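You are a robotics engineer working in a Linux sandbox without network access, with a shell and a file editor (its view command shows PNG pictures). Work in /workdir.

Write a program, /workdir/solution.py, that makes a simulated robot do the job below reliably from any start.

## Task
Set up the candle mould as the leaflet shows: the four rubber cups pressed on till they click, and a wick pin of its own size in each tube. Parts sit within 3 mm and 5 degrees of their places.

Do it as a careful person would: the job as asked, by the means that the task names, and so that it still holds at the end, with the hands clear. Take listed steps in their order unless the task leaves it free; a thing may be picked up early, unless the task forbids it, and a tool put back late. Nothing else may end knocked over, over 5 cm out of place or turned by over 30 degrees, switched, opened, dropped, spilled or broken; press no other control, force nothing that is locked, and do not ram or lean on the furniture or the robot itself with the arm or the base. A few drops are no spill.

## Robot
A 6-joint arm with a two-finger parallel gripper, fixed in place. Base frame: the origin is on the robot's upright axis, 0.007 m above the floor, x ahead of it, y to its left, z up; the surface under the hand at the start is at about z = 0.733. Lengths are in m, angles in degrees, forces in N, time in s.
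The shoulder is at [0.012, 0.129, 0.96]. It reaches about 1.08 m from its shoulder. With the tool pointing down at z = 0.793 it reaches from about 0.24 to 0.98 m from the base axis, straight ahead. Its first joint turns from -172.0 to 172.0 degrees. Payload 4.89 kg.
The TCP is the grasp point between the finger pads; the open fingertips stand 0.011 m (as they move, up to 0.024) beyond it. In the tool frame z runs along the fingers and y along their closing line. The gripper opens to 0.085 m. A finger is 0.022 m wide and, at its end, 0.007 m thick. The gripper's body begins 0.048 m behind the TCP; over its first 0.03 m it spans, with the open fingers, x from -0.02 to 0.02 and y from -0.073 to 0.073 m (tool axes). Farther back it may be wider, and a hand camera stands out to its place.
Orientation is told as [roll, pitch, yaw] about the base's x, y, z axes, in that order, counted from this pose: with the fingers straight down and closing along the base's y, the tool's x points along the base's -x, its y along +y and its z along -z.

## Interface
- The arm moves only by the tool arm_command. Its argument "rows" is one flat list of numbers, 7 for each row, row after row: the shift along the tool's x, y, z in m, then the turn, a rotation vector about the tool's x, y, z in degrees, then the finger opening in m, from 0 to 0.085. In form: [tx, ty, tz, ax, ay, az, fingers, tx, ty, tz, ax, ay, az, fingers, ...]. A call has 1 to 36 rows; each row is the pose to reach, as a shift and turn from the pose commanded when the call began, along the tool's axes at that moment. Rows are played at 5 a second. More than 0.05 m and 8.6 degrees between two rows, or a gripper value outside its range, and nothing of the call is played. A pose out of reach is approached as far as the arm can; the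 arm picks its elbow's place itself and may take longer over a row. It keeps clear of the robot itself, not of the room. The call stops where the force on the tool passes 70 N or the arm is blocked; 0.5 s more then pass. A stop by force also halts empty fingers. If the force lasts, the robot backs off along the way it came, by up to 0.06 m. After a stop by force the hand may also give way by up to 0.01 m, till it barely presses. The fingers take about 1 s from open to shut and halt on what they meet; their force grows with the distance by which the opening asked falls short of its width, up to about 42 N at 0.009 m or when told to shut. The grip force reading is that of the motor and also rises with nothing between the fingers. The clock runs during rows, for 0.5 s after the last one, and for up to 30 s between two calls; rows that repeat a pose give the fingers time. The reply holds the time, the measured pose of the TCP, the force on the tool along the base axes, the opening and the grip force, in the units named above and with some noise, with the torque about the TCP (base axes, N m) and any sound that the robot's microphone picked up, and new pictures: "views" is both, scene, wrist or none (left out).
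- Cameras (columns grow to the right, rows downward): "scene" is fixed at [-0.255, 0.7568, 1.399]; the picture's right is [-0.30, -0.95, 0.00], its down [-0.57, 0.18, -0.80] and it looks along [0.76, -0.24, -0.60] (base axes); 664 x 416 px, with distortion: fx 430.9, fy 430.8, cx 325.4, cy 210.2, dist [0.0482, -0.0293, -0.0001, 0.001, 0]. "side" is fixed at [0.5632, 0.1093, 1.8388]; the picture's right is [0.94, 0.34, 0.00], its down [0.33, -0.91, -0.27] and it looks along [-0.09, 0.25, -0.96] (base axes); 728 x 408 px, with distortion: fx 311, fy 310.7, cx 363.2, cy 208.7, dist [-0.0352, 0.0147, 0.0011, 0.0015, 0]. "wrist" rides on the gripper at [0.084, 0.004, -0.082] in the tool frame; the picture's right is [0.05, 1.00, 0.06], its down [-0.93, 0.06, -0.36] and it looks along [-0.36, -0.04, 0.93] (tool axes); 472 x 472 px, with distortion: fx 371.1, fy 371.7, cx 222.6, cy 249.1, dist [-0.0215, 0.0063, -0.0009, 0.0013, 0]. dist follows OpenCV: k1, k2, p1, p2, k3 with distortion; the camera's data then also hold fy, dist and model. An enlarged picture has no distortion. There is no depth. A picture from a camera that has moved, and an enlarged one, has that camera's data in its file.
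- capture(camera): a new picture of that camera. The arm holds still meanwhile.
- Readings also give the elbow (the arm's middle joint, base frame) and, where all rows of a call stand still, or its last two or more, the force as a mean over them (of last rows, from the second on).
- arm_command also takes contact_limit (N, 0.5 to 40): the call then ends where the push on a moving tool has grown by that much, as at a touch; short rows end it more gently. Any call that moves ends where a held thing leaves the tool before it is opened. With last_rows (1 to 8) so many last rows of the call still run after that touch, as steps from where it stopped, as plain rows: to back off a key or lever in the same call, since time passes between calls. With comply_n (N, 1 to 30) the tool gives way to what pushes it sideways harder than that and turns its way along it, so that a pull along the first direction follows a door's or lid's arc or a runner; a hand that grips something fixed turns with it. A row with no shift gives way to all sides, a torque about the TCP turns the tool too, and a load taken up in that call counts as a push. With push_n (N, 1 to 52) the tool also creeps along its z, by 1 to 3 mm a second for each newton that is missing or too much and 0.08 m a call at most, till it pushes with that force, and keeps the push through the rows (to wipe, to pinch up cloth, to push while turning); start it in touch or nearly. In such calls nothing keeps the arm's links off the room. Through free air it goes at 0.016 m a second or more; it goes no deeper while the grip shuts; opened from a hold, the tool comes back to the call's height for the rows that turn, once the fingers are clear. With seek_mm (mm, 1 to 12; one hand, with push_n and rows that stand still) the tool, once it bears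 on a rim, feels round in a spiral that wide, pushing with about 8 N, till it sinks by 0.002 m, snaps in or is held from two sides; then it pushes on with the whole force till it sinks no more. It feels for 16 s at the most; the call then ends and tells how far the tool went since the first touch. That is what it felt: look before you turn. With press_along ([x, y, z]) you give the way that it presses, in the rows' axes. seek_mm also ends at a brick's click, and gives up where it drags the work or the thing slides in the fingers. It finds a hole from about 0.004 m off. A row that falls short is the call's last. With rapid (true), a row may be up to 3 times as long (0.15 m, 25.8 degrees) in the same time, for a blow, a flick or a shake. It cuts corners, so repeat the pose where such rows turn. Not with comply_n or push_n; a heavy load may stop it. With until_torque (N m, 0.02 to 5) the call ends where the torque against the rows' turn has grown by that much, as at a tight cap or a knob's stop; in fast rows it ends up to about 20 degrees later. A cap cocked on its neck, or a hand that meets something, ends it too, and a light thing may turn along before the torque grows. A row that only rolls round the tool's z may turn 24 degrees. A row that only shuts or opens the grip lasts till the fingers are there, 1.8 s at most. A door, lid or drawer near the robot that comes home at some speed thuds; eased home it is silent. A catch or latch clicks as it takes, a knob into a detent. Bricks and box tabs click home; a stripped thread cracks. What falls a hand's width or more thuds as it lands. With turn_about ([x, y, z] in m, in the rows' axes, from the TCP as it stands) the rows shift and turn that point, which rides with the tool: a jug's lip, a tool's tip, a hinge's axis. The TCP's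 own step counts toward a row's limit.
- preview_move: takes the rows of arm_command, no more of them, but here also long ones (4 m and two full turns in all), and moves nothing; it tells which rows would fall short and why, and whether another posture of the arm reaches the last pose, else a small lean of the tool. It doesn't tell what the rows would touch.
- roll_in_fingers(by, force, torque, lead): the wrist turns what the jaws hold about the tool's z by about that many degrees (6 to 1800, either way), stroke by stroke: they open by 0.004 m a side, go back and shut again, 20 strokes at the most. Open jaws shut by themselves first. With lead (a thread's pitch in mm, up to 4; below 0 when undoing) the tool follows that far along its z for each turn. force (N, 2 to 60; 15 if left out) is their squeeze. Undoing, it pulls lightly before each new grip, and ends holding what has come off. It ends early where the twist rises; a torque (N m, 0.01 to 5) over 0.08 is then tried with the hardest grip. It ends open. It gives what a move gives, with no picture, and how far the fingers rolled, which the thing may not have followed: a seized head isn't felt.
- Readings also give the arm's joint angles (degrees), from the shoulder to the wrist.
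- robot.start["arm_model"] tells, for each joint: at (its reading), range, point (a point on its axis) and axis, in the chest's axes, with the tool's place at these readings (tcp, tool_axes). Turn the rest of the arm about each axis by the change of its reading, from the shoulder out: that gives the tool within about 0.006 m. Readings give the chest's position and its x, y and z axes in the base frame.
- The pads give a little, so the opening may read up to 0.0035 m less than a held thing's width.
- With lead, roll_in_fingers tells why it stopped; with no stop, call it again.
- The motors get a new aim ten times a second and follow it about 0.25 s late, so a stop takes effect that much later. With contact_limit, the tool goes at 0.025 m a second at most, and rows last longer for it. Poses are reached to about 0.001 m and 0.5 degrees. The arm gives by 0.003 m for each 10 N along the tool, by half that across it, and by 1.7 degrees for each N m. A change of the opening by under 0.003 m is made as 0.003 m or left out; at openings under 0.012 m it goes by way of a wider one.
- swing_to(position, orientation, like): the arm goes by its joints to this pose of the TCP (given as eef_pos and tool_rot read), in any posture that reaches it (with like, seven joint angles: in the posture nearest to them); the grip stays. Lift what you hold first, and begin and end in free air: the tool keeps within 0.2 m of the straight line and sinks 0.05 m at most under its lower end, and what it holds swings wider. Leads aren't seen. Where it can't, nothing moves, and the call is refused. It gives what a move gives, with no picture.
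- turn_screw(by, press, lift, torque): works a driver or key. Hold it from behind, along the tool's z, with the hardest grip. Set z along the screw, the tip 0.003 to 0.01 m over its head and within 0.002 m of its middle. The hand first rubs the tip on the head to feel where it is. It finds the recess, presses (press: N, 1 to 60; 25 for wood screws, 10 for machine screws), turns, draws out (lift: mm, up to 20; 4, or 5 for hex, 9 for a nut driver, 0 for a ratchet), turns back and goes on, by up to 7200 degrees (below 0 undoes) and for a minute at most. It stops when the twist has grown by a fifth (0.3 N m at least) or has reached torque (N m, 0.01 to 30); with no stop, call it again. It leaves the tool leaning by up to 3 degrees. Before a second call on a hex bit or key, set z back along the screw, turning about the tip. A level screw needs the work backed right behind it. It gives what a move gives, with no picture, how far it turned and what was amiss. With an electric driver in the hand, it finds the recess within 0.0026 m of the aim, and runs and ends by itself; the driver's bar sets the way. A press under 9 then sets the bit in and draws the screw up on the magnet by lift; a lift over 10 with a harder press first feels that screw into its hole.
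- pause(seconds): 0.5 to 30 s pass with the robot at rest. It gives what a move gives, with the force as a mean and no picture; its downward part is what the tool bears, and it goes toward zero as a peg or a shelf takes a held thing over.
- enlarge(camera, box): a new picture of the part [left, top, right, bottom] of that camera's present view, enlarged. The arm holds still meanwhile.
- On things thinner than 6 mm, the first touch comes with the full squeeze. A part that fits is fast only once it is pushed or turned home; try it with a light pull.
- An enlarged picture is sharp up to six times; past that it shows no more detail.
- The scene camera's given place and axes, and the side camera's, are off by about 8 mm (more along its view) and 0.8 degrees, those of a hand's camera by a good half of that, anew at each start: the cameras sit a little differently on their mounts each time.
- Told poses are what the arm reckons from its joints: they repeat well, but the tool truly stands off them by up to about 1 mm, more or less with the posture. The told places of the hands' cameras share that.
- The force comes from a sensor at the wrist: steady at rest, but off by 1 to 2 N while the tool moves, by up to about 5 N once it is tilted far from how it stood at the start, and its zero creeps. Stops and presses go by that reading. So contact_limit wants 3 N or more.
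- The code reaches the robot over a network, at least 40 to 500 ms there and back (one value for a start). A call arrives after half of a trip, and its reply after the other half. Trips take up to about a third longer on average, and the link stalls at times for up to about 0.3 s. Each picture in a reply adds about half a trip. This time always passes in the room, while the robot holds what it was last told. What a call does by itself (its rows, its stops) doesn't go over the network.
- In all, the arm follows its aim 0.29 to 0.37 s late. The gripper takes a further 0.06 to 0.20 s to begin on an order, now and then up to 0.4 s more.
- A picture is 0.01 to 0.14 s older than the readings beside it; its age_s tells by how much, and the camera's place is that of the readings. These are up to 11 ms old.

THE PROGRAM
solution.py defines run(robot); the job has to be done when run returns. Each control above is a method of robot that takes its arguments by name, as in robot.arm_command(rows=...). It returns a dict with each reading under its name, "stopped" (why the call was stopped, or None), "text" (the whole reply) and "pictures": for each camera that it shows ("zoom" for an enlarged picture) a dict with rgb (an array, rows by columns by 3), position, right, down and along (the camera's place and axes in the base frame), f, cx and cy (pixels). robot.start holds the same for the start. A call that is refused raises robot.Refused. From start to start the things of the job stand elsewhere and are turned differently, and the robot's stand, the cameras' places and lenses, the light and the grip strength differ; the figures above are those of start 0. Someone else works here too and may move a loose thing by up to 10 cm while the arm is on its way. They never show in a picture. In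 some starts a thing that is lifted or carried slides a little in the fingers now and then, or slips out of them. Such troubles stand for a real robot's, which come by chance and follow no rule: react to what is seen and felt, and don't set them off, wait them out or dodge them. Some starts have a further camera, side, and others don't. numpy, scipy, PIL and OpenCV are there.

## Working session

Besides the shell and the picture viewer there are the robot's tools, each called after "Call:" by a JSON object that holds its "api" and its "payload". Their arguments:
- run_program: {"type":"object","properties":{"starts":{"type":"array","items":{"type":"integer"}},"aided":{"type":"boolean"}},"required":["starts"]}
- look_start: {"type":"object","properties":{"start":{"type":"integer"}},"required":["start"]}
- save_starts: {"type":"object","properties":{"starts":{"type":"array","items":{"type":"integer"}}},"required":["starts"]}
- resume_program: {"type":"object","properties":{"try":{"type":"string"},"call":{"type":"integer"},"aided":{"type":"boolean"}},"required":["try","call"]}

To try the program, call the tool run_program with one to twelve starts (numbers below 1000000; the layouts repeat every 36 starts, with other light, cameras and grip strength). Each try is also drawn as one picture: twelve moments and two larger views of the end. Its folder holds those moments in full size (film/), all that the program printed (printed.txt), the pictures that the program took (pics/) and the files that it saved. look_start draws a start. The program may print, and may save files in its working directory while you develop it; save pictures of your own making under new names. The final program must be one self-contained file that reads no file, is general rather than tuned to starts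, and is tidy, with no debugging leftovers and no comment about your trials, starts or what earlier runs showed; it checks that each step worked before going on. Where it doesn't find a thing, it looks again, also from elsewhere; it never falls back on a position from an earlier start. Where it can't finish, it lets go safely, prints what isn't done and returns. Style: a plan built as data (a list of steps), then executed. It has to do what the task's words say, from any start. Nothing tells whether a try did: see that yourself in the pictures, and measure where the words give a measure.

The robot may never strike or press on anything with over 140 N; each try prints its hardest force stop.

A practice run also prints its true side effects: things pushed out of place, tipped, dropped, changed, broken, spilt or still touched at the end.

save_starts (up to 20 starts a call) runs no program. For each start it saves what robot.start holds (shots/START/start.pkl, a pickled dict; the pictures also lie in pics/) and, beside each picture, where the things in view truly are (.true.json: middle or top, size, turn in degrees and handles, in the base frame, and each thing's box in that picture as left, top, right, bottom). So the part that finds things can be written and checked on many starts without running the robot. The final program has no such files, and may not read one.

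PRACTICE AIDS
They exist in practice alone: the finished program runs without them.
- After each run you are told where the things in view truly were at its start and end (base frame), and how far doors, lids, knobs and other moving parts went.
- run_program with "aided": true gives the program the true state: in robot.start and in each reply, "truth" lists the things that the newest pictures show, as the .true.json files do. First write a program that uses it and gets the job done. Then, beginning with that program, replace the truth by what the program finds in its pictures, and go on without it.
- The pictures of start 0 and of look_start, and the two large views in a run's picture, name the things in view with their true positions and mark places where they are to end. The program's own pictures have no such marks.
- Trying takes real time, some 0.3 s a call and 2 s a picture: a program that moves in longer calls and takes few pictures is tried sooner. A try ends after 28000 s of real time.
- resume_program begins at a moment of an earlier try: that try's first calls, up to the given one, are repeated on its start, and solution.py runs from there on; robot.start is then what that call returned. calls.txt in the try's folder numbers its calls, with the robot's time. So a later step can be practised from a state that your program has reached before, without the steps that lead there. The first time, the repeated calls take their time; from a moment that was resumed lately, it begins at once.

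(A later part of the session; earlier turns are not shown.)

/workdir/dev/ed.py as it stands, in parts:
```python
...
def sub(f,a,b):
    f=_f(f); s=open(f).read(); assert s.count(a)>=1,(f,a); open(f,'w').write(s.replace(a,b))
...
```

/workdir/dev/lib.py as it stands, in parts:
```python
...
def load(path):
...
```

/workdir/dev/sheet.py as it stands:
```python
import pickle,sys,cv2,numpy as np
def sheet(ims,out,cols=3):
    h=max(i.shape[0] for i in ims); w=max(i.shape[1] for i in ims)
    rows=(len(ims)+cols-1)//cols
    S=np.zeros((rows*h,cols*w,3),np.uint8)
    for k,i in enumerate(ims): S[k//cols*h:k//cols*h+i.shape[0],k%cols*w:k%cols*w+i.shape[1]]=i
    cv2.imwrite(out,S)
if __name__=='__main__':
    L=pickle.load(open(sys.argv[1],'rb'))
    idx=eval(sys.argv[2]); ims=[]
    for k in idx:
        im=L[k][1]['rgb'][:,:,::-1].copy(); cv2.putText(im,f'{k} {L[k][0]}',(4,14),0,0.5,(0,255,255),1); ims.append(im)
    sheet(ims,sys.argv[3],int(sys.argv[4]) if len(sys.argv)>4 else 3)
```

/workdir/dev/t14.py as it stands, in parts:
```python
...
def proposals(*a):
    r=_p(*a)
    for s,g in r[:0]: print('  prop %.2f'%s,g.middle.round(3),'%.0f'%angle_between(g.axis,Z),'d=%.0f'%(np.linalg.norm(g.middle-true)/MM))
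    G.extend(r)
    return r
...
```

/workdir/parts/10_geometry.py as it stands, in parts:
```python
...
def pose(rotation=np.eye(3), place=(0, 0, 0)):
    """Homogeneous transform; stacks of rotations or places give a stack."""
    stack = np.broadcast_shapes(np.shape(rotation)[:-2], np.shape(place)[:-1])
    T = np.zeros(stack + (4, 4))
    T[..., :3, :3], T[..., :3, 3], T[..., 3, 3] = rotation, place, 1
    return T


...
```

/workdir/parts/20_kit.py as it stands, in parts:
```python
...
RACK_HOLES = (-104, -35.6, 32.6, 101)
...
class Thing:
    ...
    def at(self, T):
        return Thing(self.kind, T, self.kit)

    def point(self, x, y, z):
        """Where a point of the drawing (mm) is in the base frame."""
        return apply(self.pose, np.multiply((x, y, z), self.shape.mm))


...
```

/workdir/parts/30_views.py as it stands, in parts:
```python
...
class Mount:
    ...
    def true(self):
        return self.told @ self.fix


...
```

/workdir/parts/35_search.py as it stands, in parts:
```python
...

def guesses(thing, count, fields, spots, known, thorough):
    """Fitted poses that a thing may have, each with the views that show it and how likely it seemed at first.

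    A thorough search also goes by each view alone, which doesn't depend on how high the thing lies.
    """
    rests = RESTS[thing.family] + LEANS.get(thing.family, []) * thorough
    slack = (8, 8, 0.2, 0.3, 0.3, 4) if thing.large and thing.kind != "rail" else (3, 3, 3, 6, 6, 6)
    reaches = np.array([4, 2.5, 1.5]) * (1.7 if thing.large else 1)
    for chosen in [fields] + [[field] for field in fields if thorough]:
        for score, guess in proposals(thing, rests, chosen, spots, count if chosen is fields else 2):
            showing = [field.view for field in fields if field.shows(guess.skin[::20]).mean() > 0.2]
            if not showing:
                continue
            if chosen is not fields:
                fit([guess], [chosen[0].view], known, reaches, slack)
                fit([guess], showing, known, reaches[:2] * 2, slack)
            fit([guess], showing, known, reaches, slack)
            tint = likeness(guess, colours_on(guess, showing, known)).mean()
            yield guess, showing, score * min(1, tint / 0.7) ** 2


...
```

```bash
cd /workdir && cat parts/80_job.py; cat dev/debug.py dev/drop.py dev/dg.sh dev/ed.py dev/t14.py
```

```text
# ---------------------------------------------------------------- the job

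class Seat(NamedTuple):
    """Where a part belongs: its kind and its place (mm) along the base."""
    kind: str
    x: float

    @property
    def family(self):
        return self.kind.split()[-1]


class Manner(NamedTuple):
    """How a family of parts is handled.

    height (mm) and yaw: its pose on the base. entry: from how far above it is fitted. squeeze: how much
    less than its width the fingers are asked for. rests: the tilts at which it may be put down, best first.
    """
    height: float
    yaw: float
    entry: float
    squeeze: float
    rests: tuple


MANNERS = {
    "cup": Manner(12, 0, 0.026, 0.008, (0, 90, 180)),
    "upright": Manner(11.7, 90, 0.034, 0.009, (0, 90)),
    "rail": Manner(101.7, 0, 0.032, 0.009, (0,)),
    "stout tube": Manner(21.7, 0, 0.102, 0.005, (86.4,)),
    "slim tube": Manner(21.7, 0, 0.102, 0.005, (86.4,)),
    "stout pin": Manner(93.7, 0, 0.05, 0.005, (68.8, 124)),
    "slim pin": Manner(93.7, 0, 0.05, 0.005, (75.3, 110)),
}
ATTEMPTS, LIKE_SETBACKS = 24, 4
REGRASP_COST = 4


class Job:
    """The steps that the plan is made of."""

    def __init__(self, robot):
        self.arm = Arm(robot)
        self.bench = Bench(self.arm)
        self.troubles = Setback, robot.Refused
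        self.fitted, self.pressed, self.failed_picks = {}, None, []
        self.move = self.taken_from = None

    # Planning

    def seat_pose(self, seat):
        base, manner = self.bench.mould[0], MANNERS[seat.kind]
        return pose(base.pose[:3, :3] @ turn(Z, manner.yaw), base.point(seat.x, 0, manner.height))

    def guides(self, seat):
        """The fitted parts that a part goes onto or into."""
        family = {"rail": "upright", "tube": "rail", "pin": "tube"}.get(seat.family)
        return [part for other, part in self.fitted.items()
                if other.family == family and (family != "tube" or other.x == seat.x)]

    def aim(self, seat):
        """The pose that a part is to get, by the parts that guide it."""
        T, guides = self.seat_pose(seat), self.guides(seat)
        if seat.family == "rail":
            a, b = (upright.point(0, 0, 105) for upright in guides)
            T[:3, :3], T[:2, 3] = frame(Z, b - a), (a + b)[:2] / 2
        elif guides:
            T[:2, 3] = guides[0].point(*((seat.x, 0, 12) if seat.family == "tube" else (0, 0, 112)))[:2]
        return T

    def off_seat(self, part, seat):
        return np.linalg.norm(part.middle[:2] - self.aim(seat)[:2, 3])

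    def loose(self, kind):
        return [thing for thing in self.bench.others(*self.bench.mould) if thing.kind == kind]

    def plan_fitting(self, part, seat, others):
        return plan_move(part, [self.aim(seat)], MANNERS[part.kind].entry, others, self.arm.kinematics,
                         self.failed_picks, fitting=True)

    def plan_aside(self, part, seat, others, spots, rests):
        """A way to put a part down on one of the spots, with the cost of getting it from there to its seat."""
        best, good_enough = Move(np.inf), 2 * REGRASP_COST
        for (rank, tilt), spot in product(enumerate(rests), spots):
            goals = resting_poses(part, spot, tilt)
            while goals and best.cost > good_enough + 1.5 * rank * REGRASP_COST:
                move = plan_move(part, goals, APPROACH, others, self.arm.kinematics, self.failed_picks, fitting=False)
                if move.cost + (rank + 1) * REGRASP_COST + 2 >= best.cost:
                    break
                laid = part.at(move.goal)
                onward = self.plan_fitting(laid, seat, others).cost
                if onward == np.inf:
                    onward = self.plan_aside(laid, seat, others, [spot], rests[:rank]).cost
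                best = min(best, move._replace(cost=move.cost + REGRASP_COST + onward), key=lambda move: move.cost)
                good_enough += best.cost < np.inf
                goals.pop(np.argmin([np.linalg.norm(nearest_spin(laid, goal) - laid.pose) for goal in goals]))
        return best

    def plan_detour(self, part, seat, obstacles=()):
        return self.plan_aside(part, seat, [*self.bench.others(part), *obstacles], self.bench.free_spots(part, 4),
                               MANNERS[part.kind].rests)

    # Handling

    def take(self, move, views):
        arm, bench, part = self.arm, self.bench, move.thing
        arm.asked = move.opening
        bench.go(shifted(part.pose @ move.grip, Z * APPROACH))
        close = arm.look_at(part.skin)
        settle(part, [*views, close], bench.things, 2)
        pick = part.pose @ move.grip
        self.failed_picks.append(pick)
        if not borne_out(part, [close], bench.things):
            raise Setback(f"the {part.kind} is no longer where it was")
        arm.lower(pick, APPROACH)
        if arm.tool[2, 3] > pick[2, 3] + 1.5 * MM:
            raise Setback(f"the fingers met something beside the {part.kind}")
        arm.set_fingers(move.width - MANNERS[part.kind].squeeze, wait=1)
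        bench.held, bench.in_hand, self.move, self.taken_from = part, inverse(move.grip), move, part.pose
        bench.in_hand[:3, 3] += apply(inverse(arm.tool), pick[:3, 3]) * (1, 0, 1)
        arm.rise(APPROACH, 0.01)
        if not self.see_held(arm.look_at(self.held_part().skin)):
            arm.lower(pick, arm.tool[2, 3] - pick[2, 3])
            self.release()
            part.pose = pick @ inverse(move.grip)
            raise Setback(f"the {part.kind} didn't come with the hand")
        self.failed_picks.pop()

    def held_part(self):
        self.bench.held.pose = self.arm.tool @ self.bench.in_hand
        return self.bench.held

    def see_held(self, view):
        """Finds how the held part sits between the pads. Tells whether it is there."""
        part, tool = self.held_part(), self.arm.tool
        if not self.arm.gripping:
            return False
        pads = shifted(tool, tool[:3, 2] * 0.016)
        for reach in (2, 5, 10):
            guess, along_pads = part.at(part.pose), np.cross(tool[:3, 1], part.axis)
            if part.kind == "cup" and np.linalg.norm(along_pads) > 0.5:
                guess = Thing("squeezed cup", pose(frame(part.axis, along_pads), part.pose[:3, 3]), part.kit)
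            fit([guess], [view], self.bench.others(part), (reach, reach / 2, 1.5, 1), np.multiply((0.1, 0.05, 0.1, 0.03, 0.3, 0.03), reach), pads)
            if borne_out(guess, [view], self.bench.others(part)):
                part.pose = nearest_spin(part, guess.pose)
                self.bench.in_hand = inverse(tool) @ part.pose
                return True
        return False

    def carry(self, goal):
        """Brings the held part to a pose in free air."""
        for _ in range(3):
            if self.bench.travel(goal @ inverse(self.bench.in_hand)):
                return
            if not self.see_held(self.arm.look_at(self.held_part().skin)):
                break
        raise Setback(f"the {self.bench.held.kind} didn't get to its place")

    def release(self):
        self.held_part()
        self.arm.set_fingers(self.move.width + RELEASE_GAP)
        self.bench.held = None
        self.arm.rise(APPROACH, 0.015)

    def lay_down(self, goal):
        self.carry(shifted(goal, Z * APPROACH))
        if not self.see_held(self.arm.look_at(self.held_part().skin)):
            raise Setback(f"the {self.bench.held.kind} has slipped")
        self.arm.lower(shifted(goal, -Z * MM) @ inverse(self.bench.in_hand), APPROACH)
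        self.release()

    def insert(self, seat, goal):
        """Brings the held part over its seat, lines it up by eye and lowers it by feel."""
        arm, bench, entry = self.arm, self.bench, MANNERS[seat.kind].entry
        peek = -0.08 * goal[:3, 1] * np.sign(goal[:3, 1] @ goal[:3, 3]) * (seat.kind == "rail")
        for _ in range(3):
            self.carry(shifted(goal, Z * entry + peek))
            part, view = self.held_part(), arm.look_wide(sharp=True)
            if not self.see_held(view):
                raise Setback(f"the {part.kind} has slipped")
            if not bench.follow_mould([view], 5, goal[:3, 3]):
                self.let_go()
                bench.find_mould()
                raise Setback("the mould was moved")
            goal = nearest_spin(part, self.aim(seat))
            seated = goal @ inverse(bench.in_hand)
            if self.slide_home(seated, entry, 9 * MM if seat.kind == "cup" else 2.5 * MM):
                return
            arm.rise(seated[2, 3] + entry - arm.tool[2, 3], 0.01)
        raise Setback(f"the {seat.kind} didn't go in")

    def slide_home(self, seated, height, tolerance):
        arm = self.arm
        for _ in range(3):
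            arm.lower(shifted(seated, -Z * 2 * MM), height + 2 * MM)
            stuck = arm.tool[2, 3] - seated[2, 3]
            if stuck < tolerance:
                return True
            arm.press(8, seek_mm=3)
            seated[:2, 3], height = arm.tool[:2, 3], arm.tool[2, 3] - seated[2, 3]
            if height < tolerance or height > stuck - 3 * MM:
                return height < tolerance
        return False

    def press_home(self, cup):
        """Presses a cup that stands on its stud with the fingertips, harder and harder till it clicks."""
        arm, R = self.arm, (self.move.goal @ self.move.grip)[:3, :3]
        arm.asked = 0.012
        tips = R @ (-np.clip(R[2, 0] * 0.12, -0.01, 0.01), 0, tip_reach(arm.asked))
        touch = pose(R, cup.point(0, 0, 13) - tips)
        self.bench.go(shifted(touch, Z * 0.025))
        if arm.lower(touch, 0.025) and arm.force[2] < 2:
            raise Setback("the fingers missed the cup")
        for force in (14, 26, 38, 46, 52):
            arm.press(force, seconds=1.6)
            if arm.clicked:
                break
        self.pressed = cup
        arm.rise(APPROACH, 0.01)

    def in_place(self, part, seat):
        """Whether a part, as last seen, is in its seat."""
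        wanted = part.at(nearest_spin(part, self.seat_pose(seat)))
        shift = part.middle - wanted.middle
        if part.kind == "cup":
            return np.linalg.norm(shift) < 3 * MM and (self.arm.clicked or shift[2] < 0.8 * MM)
        angle = np.linalg.norm(rotation_vector(wanted.pose[:3, :3].T @ part.pose[:3, :3]))
        return np.linalg.norm(shift) < 2.7 * MM and angle < 4

    def let_go(self):
        """Frees the hand without dropping anything."""
        arm, bench = self.arm, self.bench
        if not bench.held:
            return
        part = self.held_part()
        arm.set_fingers(self.move.width - 0.009)
        if not arm.gripping:
            bench.held = None
            bench.lose(part)
            return
        spot = bench.free_spots(part, 1)[0]
        lying = part.at(pose(turn(Z, bearing(spot) - bearing(self.taken_from[:3, 3]))) @ self.taken_from)
        goal = shifted(lying.pose, spot - (*lying.middle[:2], lying.skin[:, 2].min()))
        goal = (self.taken_from if part.large else goal) @ inverse(bench.in_hand)
        bench.go(shifted(goal, Z * APPROACH))
        arm.lower(goal, APPROACH)
        self.release()

    def persist(self, attempt, *arguments):
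        """Repeats an attempt till it tells that the work is done."""
        setbacks = Counter()
        for _ in range(ATTEMPTS):
            try:
                self.let_go()
                if attempt(*arguments):
                    return
            except self.troubles as setback:
                setbacks[str(setback)] += 1
                if setbacks[str(setback)] > LIKE_SETBACKS:
                    raise
        raise Setback("it took too many attempts")

    def try_to_fit(self, seat):
        bench = self.bench
        if not self.loose(seat.kind):
            bench.look_everywhere()
            if not self.loose(seat.kind):
                raise Setback(f"no {seat.kind} was found")
        part = min(self.loose(seat.kind), key=lambda part: -1 if self.off_seat(part, seat) < 0.03
                   else self.plan_fitting(part, seat, bench.others(part)).cost)
        views = bench.inspect(part)
        if not views:
            bench.lose(part)
            return False
        if part.kind == "cup" and part is not self.pressed and self.off_seat(part, seat) < 2 * MM:
            self.press_home(part)
            part.pose = self.aim(seat)
            return False
        if self.in_place(part, seat):
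            part.pose = nearest_spin(part.at(self.seat_pose(seat)), part.pose)
            self.fitted[seat] = part
            bench.mould.append(part)
            return True
        self.pressed, self.arm.clicked = None, False
        direct = self.plan_fitting(part, seat, bench.others(part))
        aside = self.plan_detour(part, seat) if direct.cost > 1.5 * REGRASP_COST else direct
        if aside.cost < direct.cost:
            self.take(aside, views)
            self.lay_down(aside.goal)
            return False
        if not direct.thing:
            raise Setback(f"the {part.kind} can't be taken where it lies")
        self.take(direct, views)
        self.insert(seat, direct.goal)
        self.release()
        part.pose = nearest_spin(part, self.aim(seat))
        return False

    def hinders(self, part, seat):
        """Whether a part lies on or against the base, or so near that the frame would keep the hand from it."""
        base = self.bench.mould[0]
        gap = base.shape.distance(apply(inverse(base.pose), part.skin) * (1, 1, 0)).min()
        if not 0.004 < gap < 0.08:
            return gap < 0.08
        ahead = [Thing(later.kind, self.seat_pose(later), part.kit) for later in FRAME]
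        if self.plan_fitting(part, seat, self.bench.others(part) + ahead).cost < 1.5 * REGRASP_COST:
            return False
        return self.plan_detour(part, seat, ahead).cost > self.plan_detour(part, seat).cost + 3

    def try_to_clear(self):
        bench = self.bench
        seats = {seat.kind: seat for seat in FILLING}
        for part in [part for kind in seats for part in self.loose(kind)]:
            if self.hinders(part, seats[part.kind]):
                views = bench.inspect(part)
                if not views:
                    bench.lose(part)
                    return False
                move = self.plan_detour(part, seats[part.kind])
                if move.thing:
                    self.take(move, views)
                    self.lay_down(move.goal)
                    return False
        return True

    # The steps

    def survey(self):
        self.bench.survey()

    def clear_base(self):
        self.persist(self.try_to_clear)

    def fit_part(self, seat):
        self.persist(self.try_to_fit, seat)

    def check_mould(self):
        views = self.bench.find_mould()
        for seat, part in self.fitted.items():
            if seat.family != "cup":
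                settle(part, views, self.bench.things, 2)
                if not (borne_out(part, views, self.bench.things) and self.in_place(part, seat)):
                    raise Setback(f"a {seat.kind} doesn't show in its place")

    def give_up(self):
        """Puts down what the hand holds and draws it clear."""
        with suppress(*self.troubles):
            self.persist(lambda: True)
        with suppress(*self.troubles):
            self.arm.rise(0.08, 0.02)


class Step(NamedTuple):
    title: str
    action: object
    arguments: tuple = ()


SIZES = {-29: "stout", 29: "stout", -81: "slim", 81: "slim"}
FRAME = [*(Seat("upright", x) for x in SOCKETS), Seat("rail", 0)]
FILLING = [Seat(f"{size} {family}", x) for family in ("tube", "pin") for x, size in SIZES.items()]
SEATS = [*(Seat("cup", x) for x in STUDS), *FRAME, *FILLING]
PLAN = [
    Step("find the base and the parts", Job.survey),
    Step("move parts away that lie on or against the base", Job.clear_base),
    *(Step(f"fit the {seat.kind} at {seat.x:+d} mm", Job.fit_part, (seat,)) for seat in SEATS),
    Step("check the finished mould", Job.check_mould),
]


def run(robot):
    job = Job(robot)
    for number, step in enumerate(PLAN):
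        try:
            step.action(job, *step.arguments)
        except job.troubles as trouble:
            job.give_up()
            print(f"Stopped, as {trouble}. Not done: {'; '.join(step.title for step in PLAN[number:])}.")
            return
    print("The candle mould is set up.")


# ---- dev logging
import sys,pickle,time,os,traceback
_LOG=open('out.txt','w',buffering=1); _S={}; _VIEWS=[]
np.set_printoptions(suppress=True,linewidth=200,legacy='1.25')
def say(*a): print('%4.0f'%_S['job'].arm.reading['time_s'] if 'job' in _S else '',*a,file=_LOG)
def _r(v,k=1000,n=1): return '['+' '.join('%g'%(x+0) for x in (np.asarray(v)*k).round(n))+']'
def _d(A,B,c,R=np.eye(3)): return '%s%s'%(_r((apply(B,c)-apply(A,c))@R),_r(rotation_vector(B[:3,:3]@A[:3,:3].T)@R,1))
def _t(t): return '%s%s/%.0f'%(t.kind,_r(t.middle,1,3),angle_between(t.axis,Z))
def wrap(cls,name):
    def deco(f):
        old=getattr(cls,name) if cls else globals()[name]
        def new(*a,**k): return f(old,*a,**k)
        setattr(cls,name,new) if cls else globals().__setitem__(name,new)
    return deco
def _state():
    j=_S['job']; b=j.bench
    if not b.kit: return None
    ix=lambda t:b.things.index(t) if t in b.things else None
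    return dict(fix=j.arm.mount.fix,told=j.arm.mount.told,kit=(b.kit.scale,b.kit.level,b.kit.grey),things=[(t.kind,t.pose.copy()) for t in b.things],mould=[ix(t) for t in b.mould],missing=[t.kind for t in b.missing],held=ix(b.held),in_hand=b.in_hand,
      fitted={tuple(s):ix(t) for s,t in j.fitted.items()},tabletop=b.tabletop,calls=_S['calls'],asked=j.arm.asked)
@wrap(Job,'__init__')
def _(old,self,robot): old(self,robot); _S['job']=self
@wrap(Arm,'_view')
def _(old,self,boxes):
    v=old(self,boxes); v.n=len(_VIEWS)
    _VIEWS.append(dict(jpg=cv2.imencode('.jpg',v.rgb,[1,95,cv2.IMWRITE_JPEG_SAMPLING_FACTOR,cv2.IMWRITE_JPEG_SAMPLING_FACTOR_444])[1],f=v.f,centre=v.centre,told=v.told,opening=v.opening,n=v.n,state=_state(),truth=_S.get('truth'),by=[f.name for f in traceback.extract_stack() if f.name not in('new','_')][-3:-1])); return v
@wrap(None,'borne_out')
def _(old,thing,views,others):
    r=old(thing,views,others); s,n=agreement(thing,views,others); _S.setdefault('bo',[]).append('v%s:%.2f/%.0f%s'%(views[-1].n,s,n,'' if r else '!')); return r
@wrap(None,'belied')
def _(old,thing,views,others):
    r=old(thing,views,others)
    if r: say('  GONE',_t(thing),'%.2f/%.0f'%agreement(thing,views,others))
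    return r
def _bo(): return ' '.join(_S.pop('bo',[]))
_N={'oak upright':'upright','holed rail':'rail','slim pewter tube':'slim tube','stout pewter tube':'stout tube','slim wick pin':'slim pin','stout wick pin':'stout pin','rubber cup':'cup','candle mould base':'base'}
def _tr(t):
    c=[o for o in _S.get('truth') or () if _N[o['name']]==t.kind]
    if not c: return ''
    o=min(c,key=lambda o:np.linalg.norm(t.middle-o['centre'])); return 'true%s/%.0f'%(_r(o['centre']-t.middle,n=0),o['tilt']-angle_between(t.axis,Z))
@wrap(None,'search')
def _(old,wanted,*a,**k):
    t0=time.process_time(); n=len(wanted); r=old(wanted,*a,**k); say('search %d/%d %.0fs v%d-%d'%(len(r),n,time.process_time()-t0,a[0][0].n,a[0][-1].n),*['%s:%.2f'%(_t(t),m) for t,m in r.items() if m<SURE or n<4]); return r
@wrap(Bench,'inspect')
def _(old,self,t):
    P=t.pose.copy(); r=old(self,t); say('inspect',_t(t),_r(t.middle-apply(P,t.shape.middle)),' '.join(_bo().split()[-2:]),_tr(t)); return r
@wrap(Bench,'follow_mould')
def _(old,self,views,reach,about):
    b=self.mould[0]; P=b.pose.copy(); r=old(self,views,reach,about); sh,w=np.transpose([agreement(t,views,self.things) for t in self.mould])
    say('  mould',_d(P,b.pose,apply(inverse(P),about),P[:3,:3]).split('][')[0]+']','v%d:%.2f/%.0f'%(views[-1].n,np.average(sh,weights=w),w.sum()),'' if r else '!'); return r
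@wrap(Job,'take')
def _(old,self,m,views):
    t=m.thing; say('take cost %.1f hold %d tilt %.0f>%.0f open +%.0f'%(m.cost,HOLDS[t.kind].index(m.hold),angle_between((t.pose@m.grip)[:3,2],-Z),angle_between((m.goal@m.grip)[:3,2],-Z),(m.opening-m.width)/MM),'call',_S['calls']); return old(self,m,views)
@wrap(Job,'see_held')
def _(old,self,view):
    b=self.bench; P=b.in_hand.copy(); r=old(self,view); say('  held',_r((apply(b.in_hand@inverse(P),Z*.016)-Z*.016)[::2]),'%.1f'%rotation_vector(b.in_hand[:3,:3]@P[:3,:3].T)[1],'w%.1f/%.0fN'%((self.arm.opening-self.move.width)/MM,self.arm.reading['gripper_force']),_bo(),_tr(b.held)); return r
@wrap(Job,'in_place')
def _(old,self,part,seat):
    r=old(self,part,seat)
    if self.off_seat(part,seat)>.03: return r
    say('  in_place' if r else '  NOT in place',*seat,_d(nearest_spin(part,self.seat_pose(seat)),part.pose,part.shape.middle,self.bench.mould[0].pose[:3,:3]),_bo(),_tr(part)); return r
@wrap(Arm,'lower')
def _(old,self,goal,*a,**k):
    r=old(self,goal,*a,**k); say('  lower short %.1f'%((self.tool[2,3]-goal[2,3])/MM),'' if r else 'touch'); return r
@wrap(Arm,'press')
def _(old,self,*a,**k):
    p=self.tool[:3,3]; old(self,*a,**k); say('  press',a,_r(self.tool[:3,3]-p),self.reading['force'],str(self.reading['stopped']).split(': ')[-1].split(';')[0][:70])
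@wrap(Bench,'travel')
def _(old,self,goal):
    r=old(self,goal)
    if not r and not self.arm.reading['stopped']: say('  STOP short',_d(goal,self.arm.tool,0*Z),self.arm.reading['joint angles'],self.arm.reading['text'][:200].split('time_s')[0])
    return r
@wrap(Setback,'__init__')
def _(old,self,*a): old(self,*a); say('SETBACK',*a,_bo(),'call',_S['calls'])
class _Robot:
    def __init__(self,robot): self._r=robot; self.start=robot.start; self.Refused=robot.Refused; _S['calls']=0
    def __getattr__(self,name):
        def call(**k):
            _S['calls']+=1; r=getattr(self._r,name)(**k)
            if r.get('pictures'): _S['truth']=r.get('truth')
            if r.get('heard'): say('  heard',r['heard'])
            if r.get('stopped') and 'push_n' not in k and not('contact_limit' in k and 'left' not in r['stopped']): say('  STOP',r['stopped'].split(';')[0][11:90])
            return r
        return call
_run=run; _STATES=[]
def _step(step):
    def action(job,*a):
        say('==',step.title,'call',_S['calls']); _STATES.append((step.title,_state())); step.action(job,*a)
    return step._replace(action=action)
def restore(job,st):
    b=job.bench; job.arm.mount.fix=st['fix']; job.arm.mount.told=st['told']; job.arm.asked=st['asked']; b.kit=Kit(*st['kit']); b.things=[Thing(k,P,b.kit) for k,P in st['things']]
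    b.mould=[b.things[i] for i in st['mould']]; b.missing=b.new(*st['missing']); b.tabletop=st['tabletop']; job.fitted={Seat(*s):b.things[i] for s,i in st['fitted'].items()}
def run(robot):
    global PLAN
    R=_Robot(robot)
    if 'RESUME' in globals():
        start,st=RESUME; now=robot.start; R.start=start
        def again(job): job.arm.reading=now if 'eef_pos' in now else R.pause(seconds=.5); restore(job,st)
        PLAN=[Step('restore',again)]+PLAN
    PLAN=[_step(s) for s in PLAN]
    try: _run(R)
    except BaseException: say(traceback.format_exc()); raise
    finally:
        import resource; say('END cpu %.0f mem %.0f'%(time.process_time(),resource.getrusage(0).ru_maxrss/1e3)); _STATES.append(('end',_state()))
        pickle.dump(dict(shots=_VIEWS,states=_STATES,start=R.start),open('job.pkl','wb'))

_rng=np.random.default_rng(); _dropped=set()
@wrap(Job,'carry')
def _(old,self,goal):
    b,a=self.bench,self.arm
    if len(self.fitted) not in _dropped and len(self.fitted) in DROP:
        _dropped.add(len(self.fitted))
        rows=b.room().route(a.tool,goal@inverse(b.in_hand),(a.opening,a.asked),apply(b.in_hand,b.held.shape.skin))
        rows=rows[:max(1,int(len(rows)*_rng.uniform(0,.85)))]; asked=a.asked
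        a.play(rows[:-1]); a.asked=self.move.width+.008; a.play([rows[-1]]*3); a.set_fingers(asked); say('TESTDROP',b.held.kind)
        raise Setback('dropped for the test')
    old(self,goal)
# digest of a run
for d in /workdir/runs/$1*; do echo "## $(basename $d) $(tail -1 $d/printed.txt | cut -c1-150) takes $(grep -c ' take ' $d/out.txt) snaps $(grep -c 'heard snap' $d/out.txt) seeks $(grep -c 'press (8' $d/out.txt) $(tail -1 $d/out.txt)"
awk '/==/{s=$0; sub(/.*== /,"",s); sub(/fit the /,"",s); sub(/ mm call.*/,"",s)} /SETBACK|STOP|GONE|NOT in|thud|Error|^ *[0-9]+ search.*(cup|pin|tube|upright)|search 0|inspect.*!|mould.*!/{ if(s!=p) print "  -- " s; p=s; print substr($0,1,130)}' $d/out.txt | head -${2:-25}; done
import glob
def _f(k): return glob.glob('/workdir/parts/%s*.py'%k)[0] if isinstance(k,int) else k
def sub(f,a,b):
    f=_f(f); s=open(f).read(); assert s.count(a)>=1,(f,a); open(f,'w').write(s.replace(a,b))
def span(f,a,b,new):
    f=_f(f); s=open(f).read(); i=s.index(a); j=s.index(b,i+1) if b else len(s); open(f,'w').write(s[:i]+new+s[j:])
exec(open('dev/lib.py').read())
import resource
D=jobrun(sys.argv[1]); ns=eval(sys.argv[2]); kind=sys.argv[3]; true=np.array(eval(sys.argv[4]))
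V=[shot(D,n,False)[0] for n in ns]; T=shot(D,ns[-1],False)[1]; kit=T[0].kit; del D
_p=proposals; G=[]
def proposals(*a):
    r=_p(*a)
    for s,g in r[:0]: print('  prop %.2f'%s,g.middle.round(3),'%.0f'%angle_between(g.axis,Z),'d=%.0f'%(np.linalg.norm(g.middle-true)/MM))
    G.extend(r)
    return r
t0=time.time(); area=circle(true,.22) if len(V)<5 else sector(T[0].middle,70,.35,1.2)
r=search([Thing(kind,pose(),kit)],V,T,area,thorough=True)
print('%.0fs'%(time.time()-t0),[(g.middle.round(3),round(r[g],2)) for g in r],resource.getrusage(0).ru_maxrss/1e3)
for s,g in sorted(G,key=lambda e:np.linalg.norm(e[1].middle-true))[:6]: print('  fit %.2f'%s,g.middle.round(3),'%.0f'%angle_between(g.axis,Z),'d=%.0f'%(np.linalg.norm(g.middle-true)/MM),'%.2f/%.0f'%agreement(g,V,T),'tint %.2f'%likeness(g,colours_on(g,V,T)).mean())
g=min((g for s,g in G),key=lambda g:np.linalg.norm(g.middle-true)); c=g.at(shifted(g.pose,true-g.middle))
sheet([draw(v,[g]+T,T+[g],crop=c,size=300) for v in V if v.frames(v.project(true)[0])][:5],'v/x.png',5)
```

```bash
cd /workdir && python dev/t14.py 020_start59 "list(range(7,22))" "slim pin" "[.777,.426,.786]"; grep -n "search" runs/020_start59/out.txt | head; nproc; free -g
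```

```text
22s [] 518.348
  fit 0.26 [0.742 0.508 0.755] 86 d=95 0.23/746 tint 0.12
  fit 0.27 [0.751 0.517 0.758] 113 d=98 0.15/1245 tint 0.09
  fit 0.34 [0.986 0.242 0.761] 53 d=279 0.22/1018 tint 0.51
  fit 0.25 [0.656 0.165 0.764] 116 d=289 0.17/909 tint 0.63
  fit 0.30 [1.077 0.313 0.756] 79 d=322 0.23/689 tint 0.80
  fit 0.23 [0.93  0.126 0.754] 90 d=338 0.12/1200 tint 0.46
2:  21 search 1/1 2s v0-6 leaflet[0.634 0.972 0.881]/60:1.57
3:  37 search 1/1 2s v0-9 rail[0.341 0.853 0.77]/0:1.58
4:  37 search 1/1 2s v0-9 rack[0.759 0.369 0.772]/1:1.65
5:  37 search 1/1 2s v0-9 tray[0.29 0.799 0.76]/1:0.68
6:  61 search 13/14 26s v0-13
7: 112 search 0/1 35s v0-21
17: 194 search 1/2 5s v28-30 cup[0.495 0.654 0.759]/90:0.71
33: 280 search 2/3 4s v41-43 cup[0.341 0.56 0.757]/1:1.40 cup[0.375 0.581 0.76]/90:0.75
176: 985 search 1/2 5s v147-149 cup[0.472 0.639 0.759]/91:0.79
2
               total        used        free      shared  buff/cache   available
Mem:               3           0           3           0           0           3
Swap:              0           0           0
```

View /workdir/v/x.png

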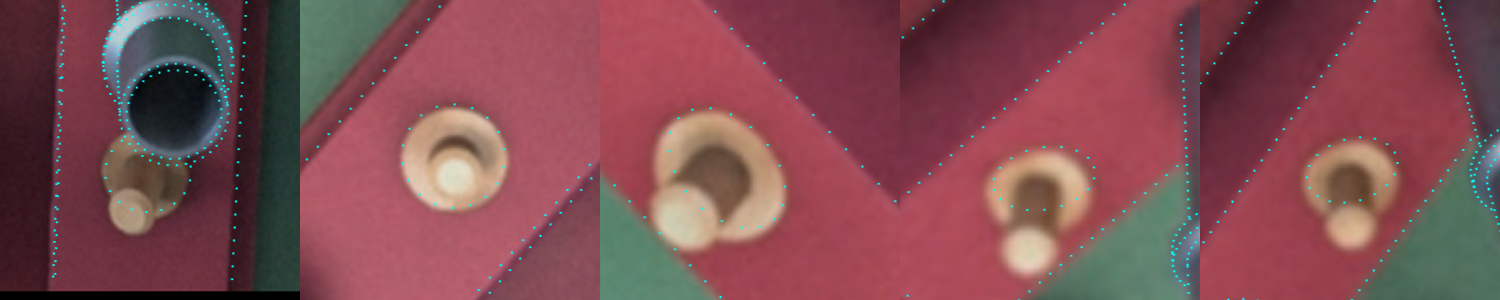

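```bash
cd /workdir && cat dev/lib.py; cat dev/v.py
```

```text
import os
os.environ['OPENBLAS_NUM_THREADS']='1'
import pickle,sys,json,time,glob
sys.path.insert(0,'/workdir/dev')
from sheet import sheet
for _f in sorted(glob.glob('/workdir/parts/*.py')): exec(compile(open(_f).read(),_f,'exec'))
cv2.setNumThreads(1)
np.set_printoptions(suppress=True,linewidth=170,legacy='1.25')
def toolpose(r): return pose(Rotation.from_euler('xyz',r['tool_rot'],degrees=True).as_matrix()@np.diag([-1.,1,-1]),r['eef_pos'])
def load(path):
    D=pickle.load(open(path,'rb')); st=D['start']; w=st['pictures']['wrist']
    m=Mount(inverse(toolpose(st))@camera_pose(w),pose())
    if 'views' in D:
        V=[]
        for n,d in D['views']:
            v=View.__new__(View); v.__dict__.update(d,mount=m,_tones={}); V.append((n,v))
        return st,m,V
    V=[];L=D['log'];i=0
    while i<len(L):
        n=4 if L[i][0] in('survey','cal','tray','rack') else 2 if L[i][0]=='fing' else 1
        V.append((L[i][0],View([l[1] for l in L[i:i+n]],m,L[i][3]['grip_width']))); i+=n
    return st,m,V
def draw(view,things,others=(),crop=None,size=472,colour=(255,255,0)):
    im=view.rgb[:,:,::-1].copy(); lo=np.zeros(2); k=size/max(im.shape[:2])
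    if crop is not None:
        uv=view.project(crop.skin)[0]; c=(uv.min(0)+uv.max(0))/2; h=(uv.max(0)-uv.min(0)).max()*0.7; lo=c-h; k=size/(2*h)
    im=cv2.warpAffine(im,np.column_stack([np.eye(2)*k,-lo*k]),(size,size),flags=cv2.INTER_CUBIC)
    for t in things:
        e=t.shape.outline(apply(inverse(t.pose),view.camera[:3,3])); P=apply(t.pose,e[:,:3])
        if t.kind!='pads': P=P[view.shows(P,[o for o in others if o is not t])]
        for u in (view.project(P)[0]-lo)*k: cv2.circle(im,tuple(int(round(x*16)) for x in u),8,colour,-1,cv2.LINE_AA,4)
    return im
NAMES={'candle mould base':'base','oak upright':'upright','holed rail':'rail','slim pewter tube':'slim tube','stout pewter tube':'stout tube','slim wick pin':'slim pin','stout wick pin':'stout pin','rubber cup':'cup'}
SURVEYS=sorted(glob.glob('/workdir/runs/00[46]_*/log.pkl')+glob.glob('/workdir/runs/01[345]_*/log.pkl'))
def scene(s):
    f=[f for f in SURVEYS if f.split('/')[3].split('start')[1]==str(s)][-1]; st,m,V=load(f)
    m.fix,sc,lv,grey,T=pickle.load(open(f.replace('log.pkl','things.pkl'),'rb')); kit=Kit(sc,lv,grey)
    return st,V,[Thing(k,P,kit) for k,P in T]
def jobrun(name):
    f=sorted(glob.glob('/workdir/runs/*%s/job.pkl'%(name if '_' in str(name) else 'start%s'%name)))[-1]; D=pickle.load(open(f,'rb')); return D
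def state_things(st):
    kit=Kit(*st['kit']); return [Thing(k,P,kit) for k,P in st['things']]
def shot(D,n,after=True):
    d=D['shots'][n]; st=(D['shots'][n+1]['state'] if after and n+1<len(D['shots']) else d['state']) or D['states'][-1][1]
    v=View.__new__(View); v.__dict__.update(d,rgb=cv2.imdecode(d['jpg'],1),mount=Mount(st['told'],st['fix']),_tones={}); T=state_things(st)
    s0=d['state']
    if s0 and s0['held'] is not None: T[s0['held']].pose=v.tool@(st if st['held']==s0['held'] else s0)['in_hand']
    elif st['held'] is not None and s0: T[st['held']].pose=s0['things'][st['held']][1]
    return v,T
def fakejob(D,st):
    class R: start=D['start']; Refused=KeyError
    job=Job(R); b=job.bench; job.arm.mount.fix=st['fix']; b.kit=Kit(*st['kit']); b.things=[Thing(k,P,b.kit) for k,P in st['things']]
    b.mould=[b.things[i] for i in st['mould']]; b.missing=b.new(*st['missing']); b.tabletop=st['tabletop']; job.fitted={Seat(*s):b.things[i] for s,i in st['fitted'].items()}
    return job
def mv(m): return '%.1f/h%d/%.0f>%.0f/o%.0f/to%.0f'%(m.cost,HOLDS[m.thing.kind].index(m.hold),angle_between((m.thing.pose@m.grip)[:3,2],-Z),angle_between((m.goal@m.grip)[:3,2],-Z),(m.opening-m.width)/MM,angle_between(m.goal[:3,2],Z)) if m.thing else 'NONE'
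exec(open('dev/lib.py').read())
ims=[]; size=int(os.environ.get('S',300))
for a in sys.argv[1:]:
    name,ns=a.split(':'); D=jobrun(name)
    for n in ns.split(','):
        v,T=shot(D,int(n.strip('r'))); im=draw(v,[] if 'r' in n else T,T,size=size); cv2.putText(im,'%s:%s %s'%(name,n,v.by[0]),(4,14),0,.45,(0,255,255)); ims.append(im)
sheet(ims,'v/x.png',min(len(ims),1500//size))
```

```bash
cd /workdir && cat > /tmp/e.py <<'EOF'
exec(open('dev/ed.py').read())
sub(35,'''def guesses(thing, count, fields, spots, known, thorough):''','''def hanging(thing, known):
    """A pin as it would hang by its disc in each wide hole of the rack, where the two rims look like one."""
    racks = [other for other in known if other.kind == "rack" and thing.family == "pin"]
    return [(0.5, thing.at(pose(place=rack.point(x, 51, 8.5)))) for rack in racks for x in RACK_HOLES]


def guesses(thing, count, fields, spots, known, thorough):''')
sub(35,'''        for score, guess in proposals(thing, rests, chosen, spots, count if chosen is fields else 2):
''','''        number, special = (count, hanging(thing, known)) if chosen is fields else (2, [])
        for score, guess in proposals(thing, rests, chosen, spots, number) + special:
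''')
EOF
python /tmp/e.py; python dev/t14.py 020_start59 "list(range(7,14))" "slim pin" "[.777,.426,.786]"; cat dev/st.py | head -30; ls shots | head -50; ls shots/3 shots/3/pics
```

```text
10s [(array([0.708, 0.422, 0.771]), 0.76)] 369.068
  fit 0.46 [0.756 0.458 0.818] 124 d=50 0.15/754 tint 0.05
  fit 0.48 [0.708 0.422 0.777] 136 d=70 0.32/567 tint 0.57
  fit 0.36 [0.708 0.422 0.771] 110 d=71 0.62/590 tint 0.72
  fit 0.42 [0.708 0.422 0.771] 110 d=71 0.62/594 tint 0.72
  fit 0.30 [0.709 0.42  0.768] 97 d=71 0.39/573 tint 0.66
  fit 0.28 [0.766 0.281 0.779] 136 d=146 0.32/27 tint 0.46
import pickle,sys,cv2,numpy as np
def stitch(pics):
    f=np.mean([p['f'] for p in pics])
    lo=np.min([[-p['cx']/p['f'],-p['cy']/p['f']] for p in pics],0); hi=np.max([[(471-p['cx'])/p['f'],(471-p['cy'])/p['f']] for p in pics],0)
    w,h=((hi-lo)*f).astype(int); c=-lo*f
    acc=np.zeros((h,w,3),np.float32); W=np.zeros((h,w),np.float32)
    r=np.minimum(np.arange(472),np.arange(472)[::-1]).astype(np.float32)+0.01; wt=np.outer(r,r)
    for p in pics:
        k=f/p['f']; M=np.array([[k,0,c[0]-k*p['cx']],[0,k,c[1]-k*p['cy']]])
        ww=cv2.warpAffine(wt,M,(w,h))
        acc+=cv2.warpAffine(p['rgb'],M,(w,h),borderMode=cv2.BORDER_REPLICATE)*ww[...,None]; W+=ww
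    return (acc/np.maximum(W,1e-9)[...,None]).astype(np.uint8),f,c
if __name__=='__main__':
    from sheet import sheet
    ims=[]
    for s,k in [(4,0),(21,28)]:
        L=pickle.load(open(f'runs/004_start{s}/log.pkl','rb'))['log']
        ims.append(stitch([l[1] for l in L[k:k+4]])[0][:,:,::-1])
        for l in L[k:k+4]: print({a:b for a,b in l[1].items() if a!='rgb'})
    sheet(ims,'v/a.png',2)
    names={}
    for l in pickle.load(open(f'runs/004_start4/log.pkl','rb'))['log']:
        for t in l[2].get('truth',[]): names[t['name']]=t
    for n,t in names.items():
        if not any(w in n for w in ('pin','pewter','cup','oak','rail','base')): print(t)
0
1
10
11
12
13
14
15
16
17
18
19
2
20
21
22
23
24
25
26
27
28
29
3
30
31
32
33
34
35
4
5
6
7
8
9
shots/3:
pics
start.pkl

shots/3/pics:
000_scene.json
000_scene.png
000_scene.true.json
000_side.json
000_side.png
000_side.true.json
000_wrist.json
000_wrist.png
000_wrist.true.json
```

```bash
cd /workdir && python dev/t14.py 020_start59 "list(range(7,22))" "slim pin" "[.777,.426,.786]" | head -1
python - <<'EOF'
import json,glob,numpy as np
for s in range(36):
    T={}
    for f in glob.glob(f'shots/{s}/pics/*.true.json'):
        d=json.load(open(f)); d=d if isinstance(d,list) else d.get('things',d)
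        for o in d:
            if 'centre' in o: T[(o['name'],tuple(o['centre']))]=o
    L=list(T.values())
    z0=[o['centre'][2] for o in L if 'base' in o['name']]
    z0=z0[0] if z0 else 0
    out=[]
    for o in L:
        if 'pin' in o['name']:
            d=min([np.linalg.norm(np.subtract(o['centre'],t['centre'])[:2]) for t in L if t is not o]+[9])
            out.append('%s z%+.0f t%.0f d%.0f'%(o['name'][:2],(o['centre'][2]-z0)*1e3,o.get('tilt',-1),d*1e3))
    print(s,len(L),' | '.join(out))
EOF
```

```text
22s [(array([0.778, 0.426, 0.787]), 1.29)] 515.176
0 16 sl z+0 t110 d129 | st z-4 t68 d45 | st z-1 t79 d45 | sl z+0 t110 d62
1 16 sl z-7 t74 d39 | st z+5 t124 d156 | st z-4 t68 d46 | sl z+0 t110 d51
2 16 sl z-1 t110 d139 | st z-4 t68 d67 | st z-4 t68 d67 | sl z+6 t110 d72
3 16 sl z+23 t2 d104 | st z-4 t68 d168 | st z-4 t68 d70 | sl z+0 t111 d126
4 16 sl z-1 t110 d77 | st z-4 t68 d106 | st z+5 t124 d65 | sl z+7 t110 d83
5 16 sl z-1 t110 d71 | st z-4 t68 d66 | st z-4 t68 d85 | sl z+22 t6 d85
6 16 sl z-1 t110 d48 | st z-4 t68 d116 | st z-4 t68 d116 | sl z-1 t110 d48
7 16 sl z+7 t110 d83 | st z-4 t68 d83 | st z-4 t68 d92 | sl z+0 t111 d119
8 16 sl z+0 t110 d44 | st z+23 t0 d60 | st z-4 t68 d101 | sl z+7 t110 d60
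9 16 sl z-1 t110 d98 | st z-4 t68 d72 | st z-4 t68 d117 | sl z-1 t110 d24
10 16 sl z+0 t110 d93 | st z+4 t68 d76 | st z-4 t68 d176 | sl z+0 t93 d57
11 16 sl z-1 t110 d57 | st z-4 t68 d103 | st z-4 t68 d115 | sl z-1 t110 d32
12 16 sl z-1 t110 d29 | st z-4 t68 d52 | st z-4 t68 d52 | sl z-1 t110 d90
13 16 sl z+8 t110 d96 | st z-4 t68 d153 | st z+4 t68 d98 | sl z+0 t111 d50
14 16 sl z+4 t90 d63 | st z+8 t60 d132 | st z-4 t68 d109 | sl z-4 t90 d63
15 16 sl z-1 t110 d87 | st z-4 t68 d40 | st z-4 t68 d111 | sl z-1 t110 d67
16 16 sl z+7 t110 d67 | st z+4 t124 d78 | st z-4 t68 d98 | sl z+7 t110 d67
17 16 sl z-1 t110 d154 | st z-4 t68 d72 | st z-4 t68 d72 | sl z+22 t6 d81
18 16 sl z+0 t111 d92 | st z-4 t68 d143 | st z+4 t68 d94 | sl z+0 t110 d94
19 16 sl z+24 t4 d67 | st z+7 t60 d111 | st z-4 t68 d67 | sl z-1 t110 d83
20 16 sl z+0 t111 d66 | st z-4 t68 d69 | st z-3 t68 d69 | sl z+0 t110 d70
21 16 sl z+7 t60 d149 | st z-4 t68 d72 | st z-4 t68 d72 | sl z+9 t138 d49
22 16 sl z+0 t110 d90 | st z-4 t68 d90 | st z-4 t68 d89 | sl z+0 t111 d96
23 16 sl z+22 t15 d64 | st z-4 t68 d108 | st z+22 t4 d108 | sl z+7 t110 d60
24 16 sl z+0 t110 d48 | st z-3 t68 d98 | st z-3 t68 d181 | sl z+0 t110 d65
25 16 sl z+24 t1 d74 | st z+22 t11 d48 | st z-4 t68 d48 | sl z-1 t110 d65
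26 16 sl z-1 t110 d77 | st z-4 t68 d121 | st z-4 t68 d37 | sl z-1 t110 d90
27 16 sl z+23 t3 d32 | st z-4 t68 d119 | st z-4 t68 d82 | sl z-1 t110 d50
28 16 sl z-1 t110 d166 | st z-4 t68 d120 | st z-4 t68 d113 | sl z+0 t111 d62
29 16 sl z+7 t110 d49 | st z-4 t68 d90 | st z-4 t68 d132 | sl z+23 t5 d49
30 16 sl z-1 t110 d69 | st z+7 t60 d144 | st z-4 t68 d59 | sl z+8 t138 d69
31 16 sl z+7 t110 d45 | st z-4 t68 d143 | st z+7 t60 d88 | sl z-1 t110 d133
32 16 sl z-1 t110 d49 | st z-4 t68 d106 | st z-4 t68 d89 | sl z+6 t110 d106
33 16 sl z-1 t111 d52 | st z+24 t1 d94 | st z-4 t68 d86 | sl z-7 t75 d52
34 16 sl z+7 t110 d130 | st z-4 t68 d78 | st z-4 t68 d79 | sl z-1 t110 d68
35 16 sl z-1 t110 d39 | st z-4 t68 d81 | st z+4 t68 d73 | sl z-1 t110 d54
```

```bash
cd /workdir && rm -rf runs/*/pics/* && (cat parts/*.py dev/debug.py dev/drop.py; echo 'DROP=(4,5,6,7,9,11,13)') > solution.py && python -c "import solution" && df -h . | tail -1
```

```text
/dev/vda        252G  3.0G   79G   4% /
```

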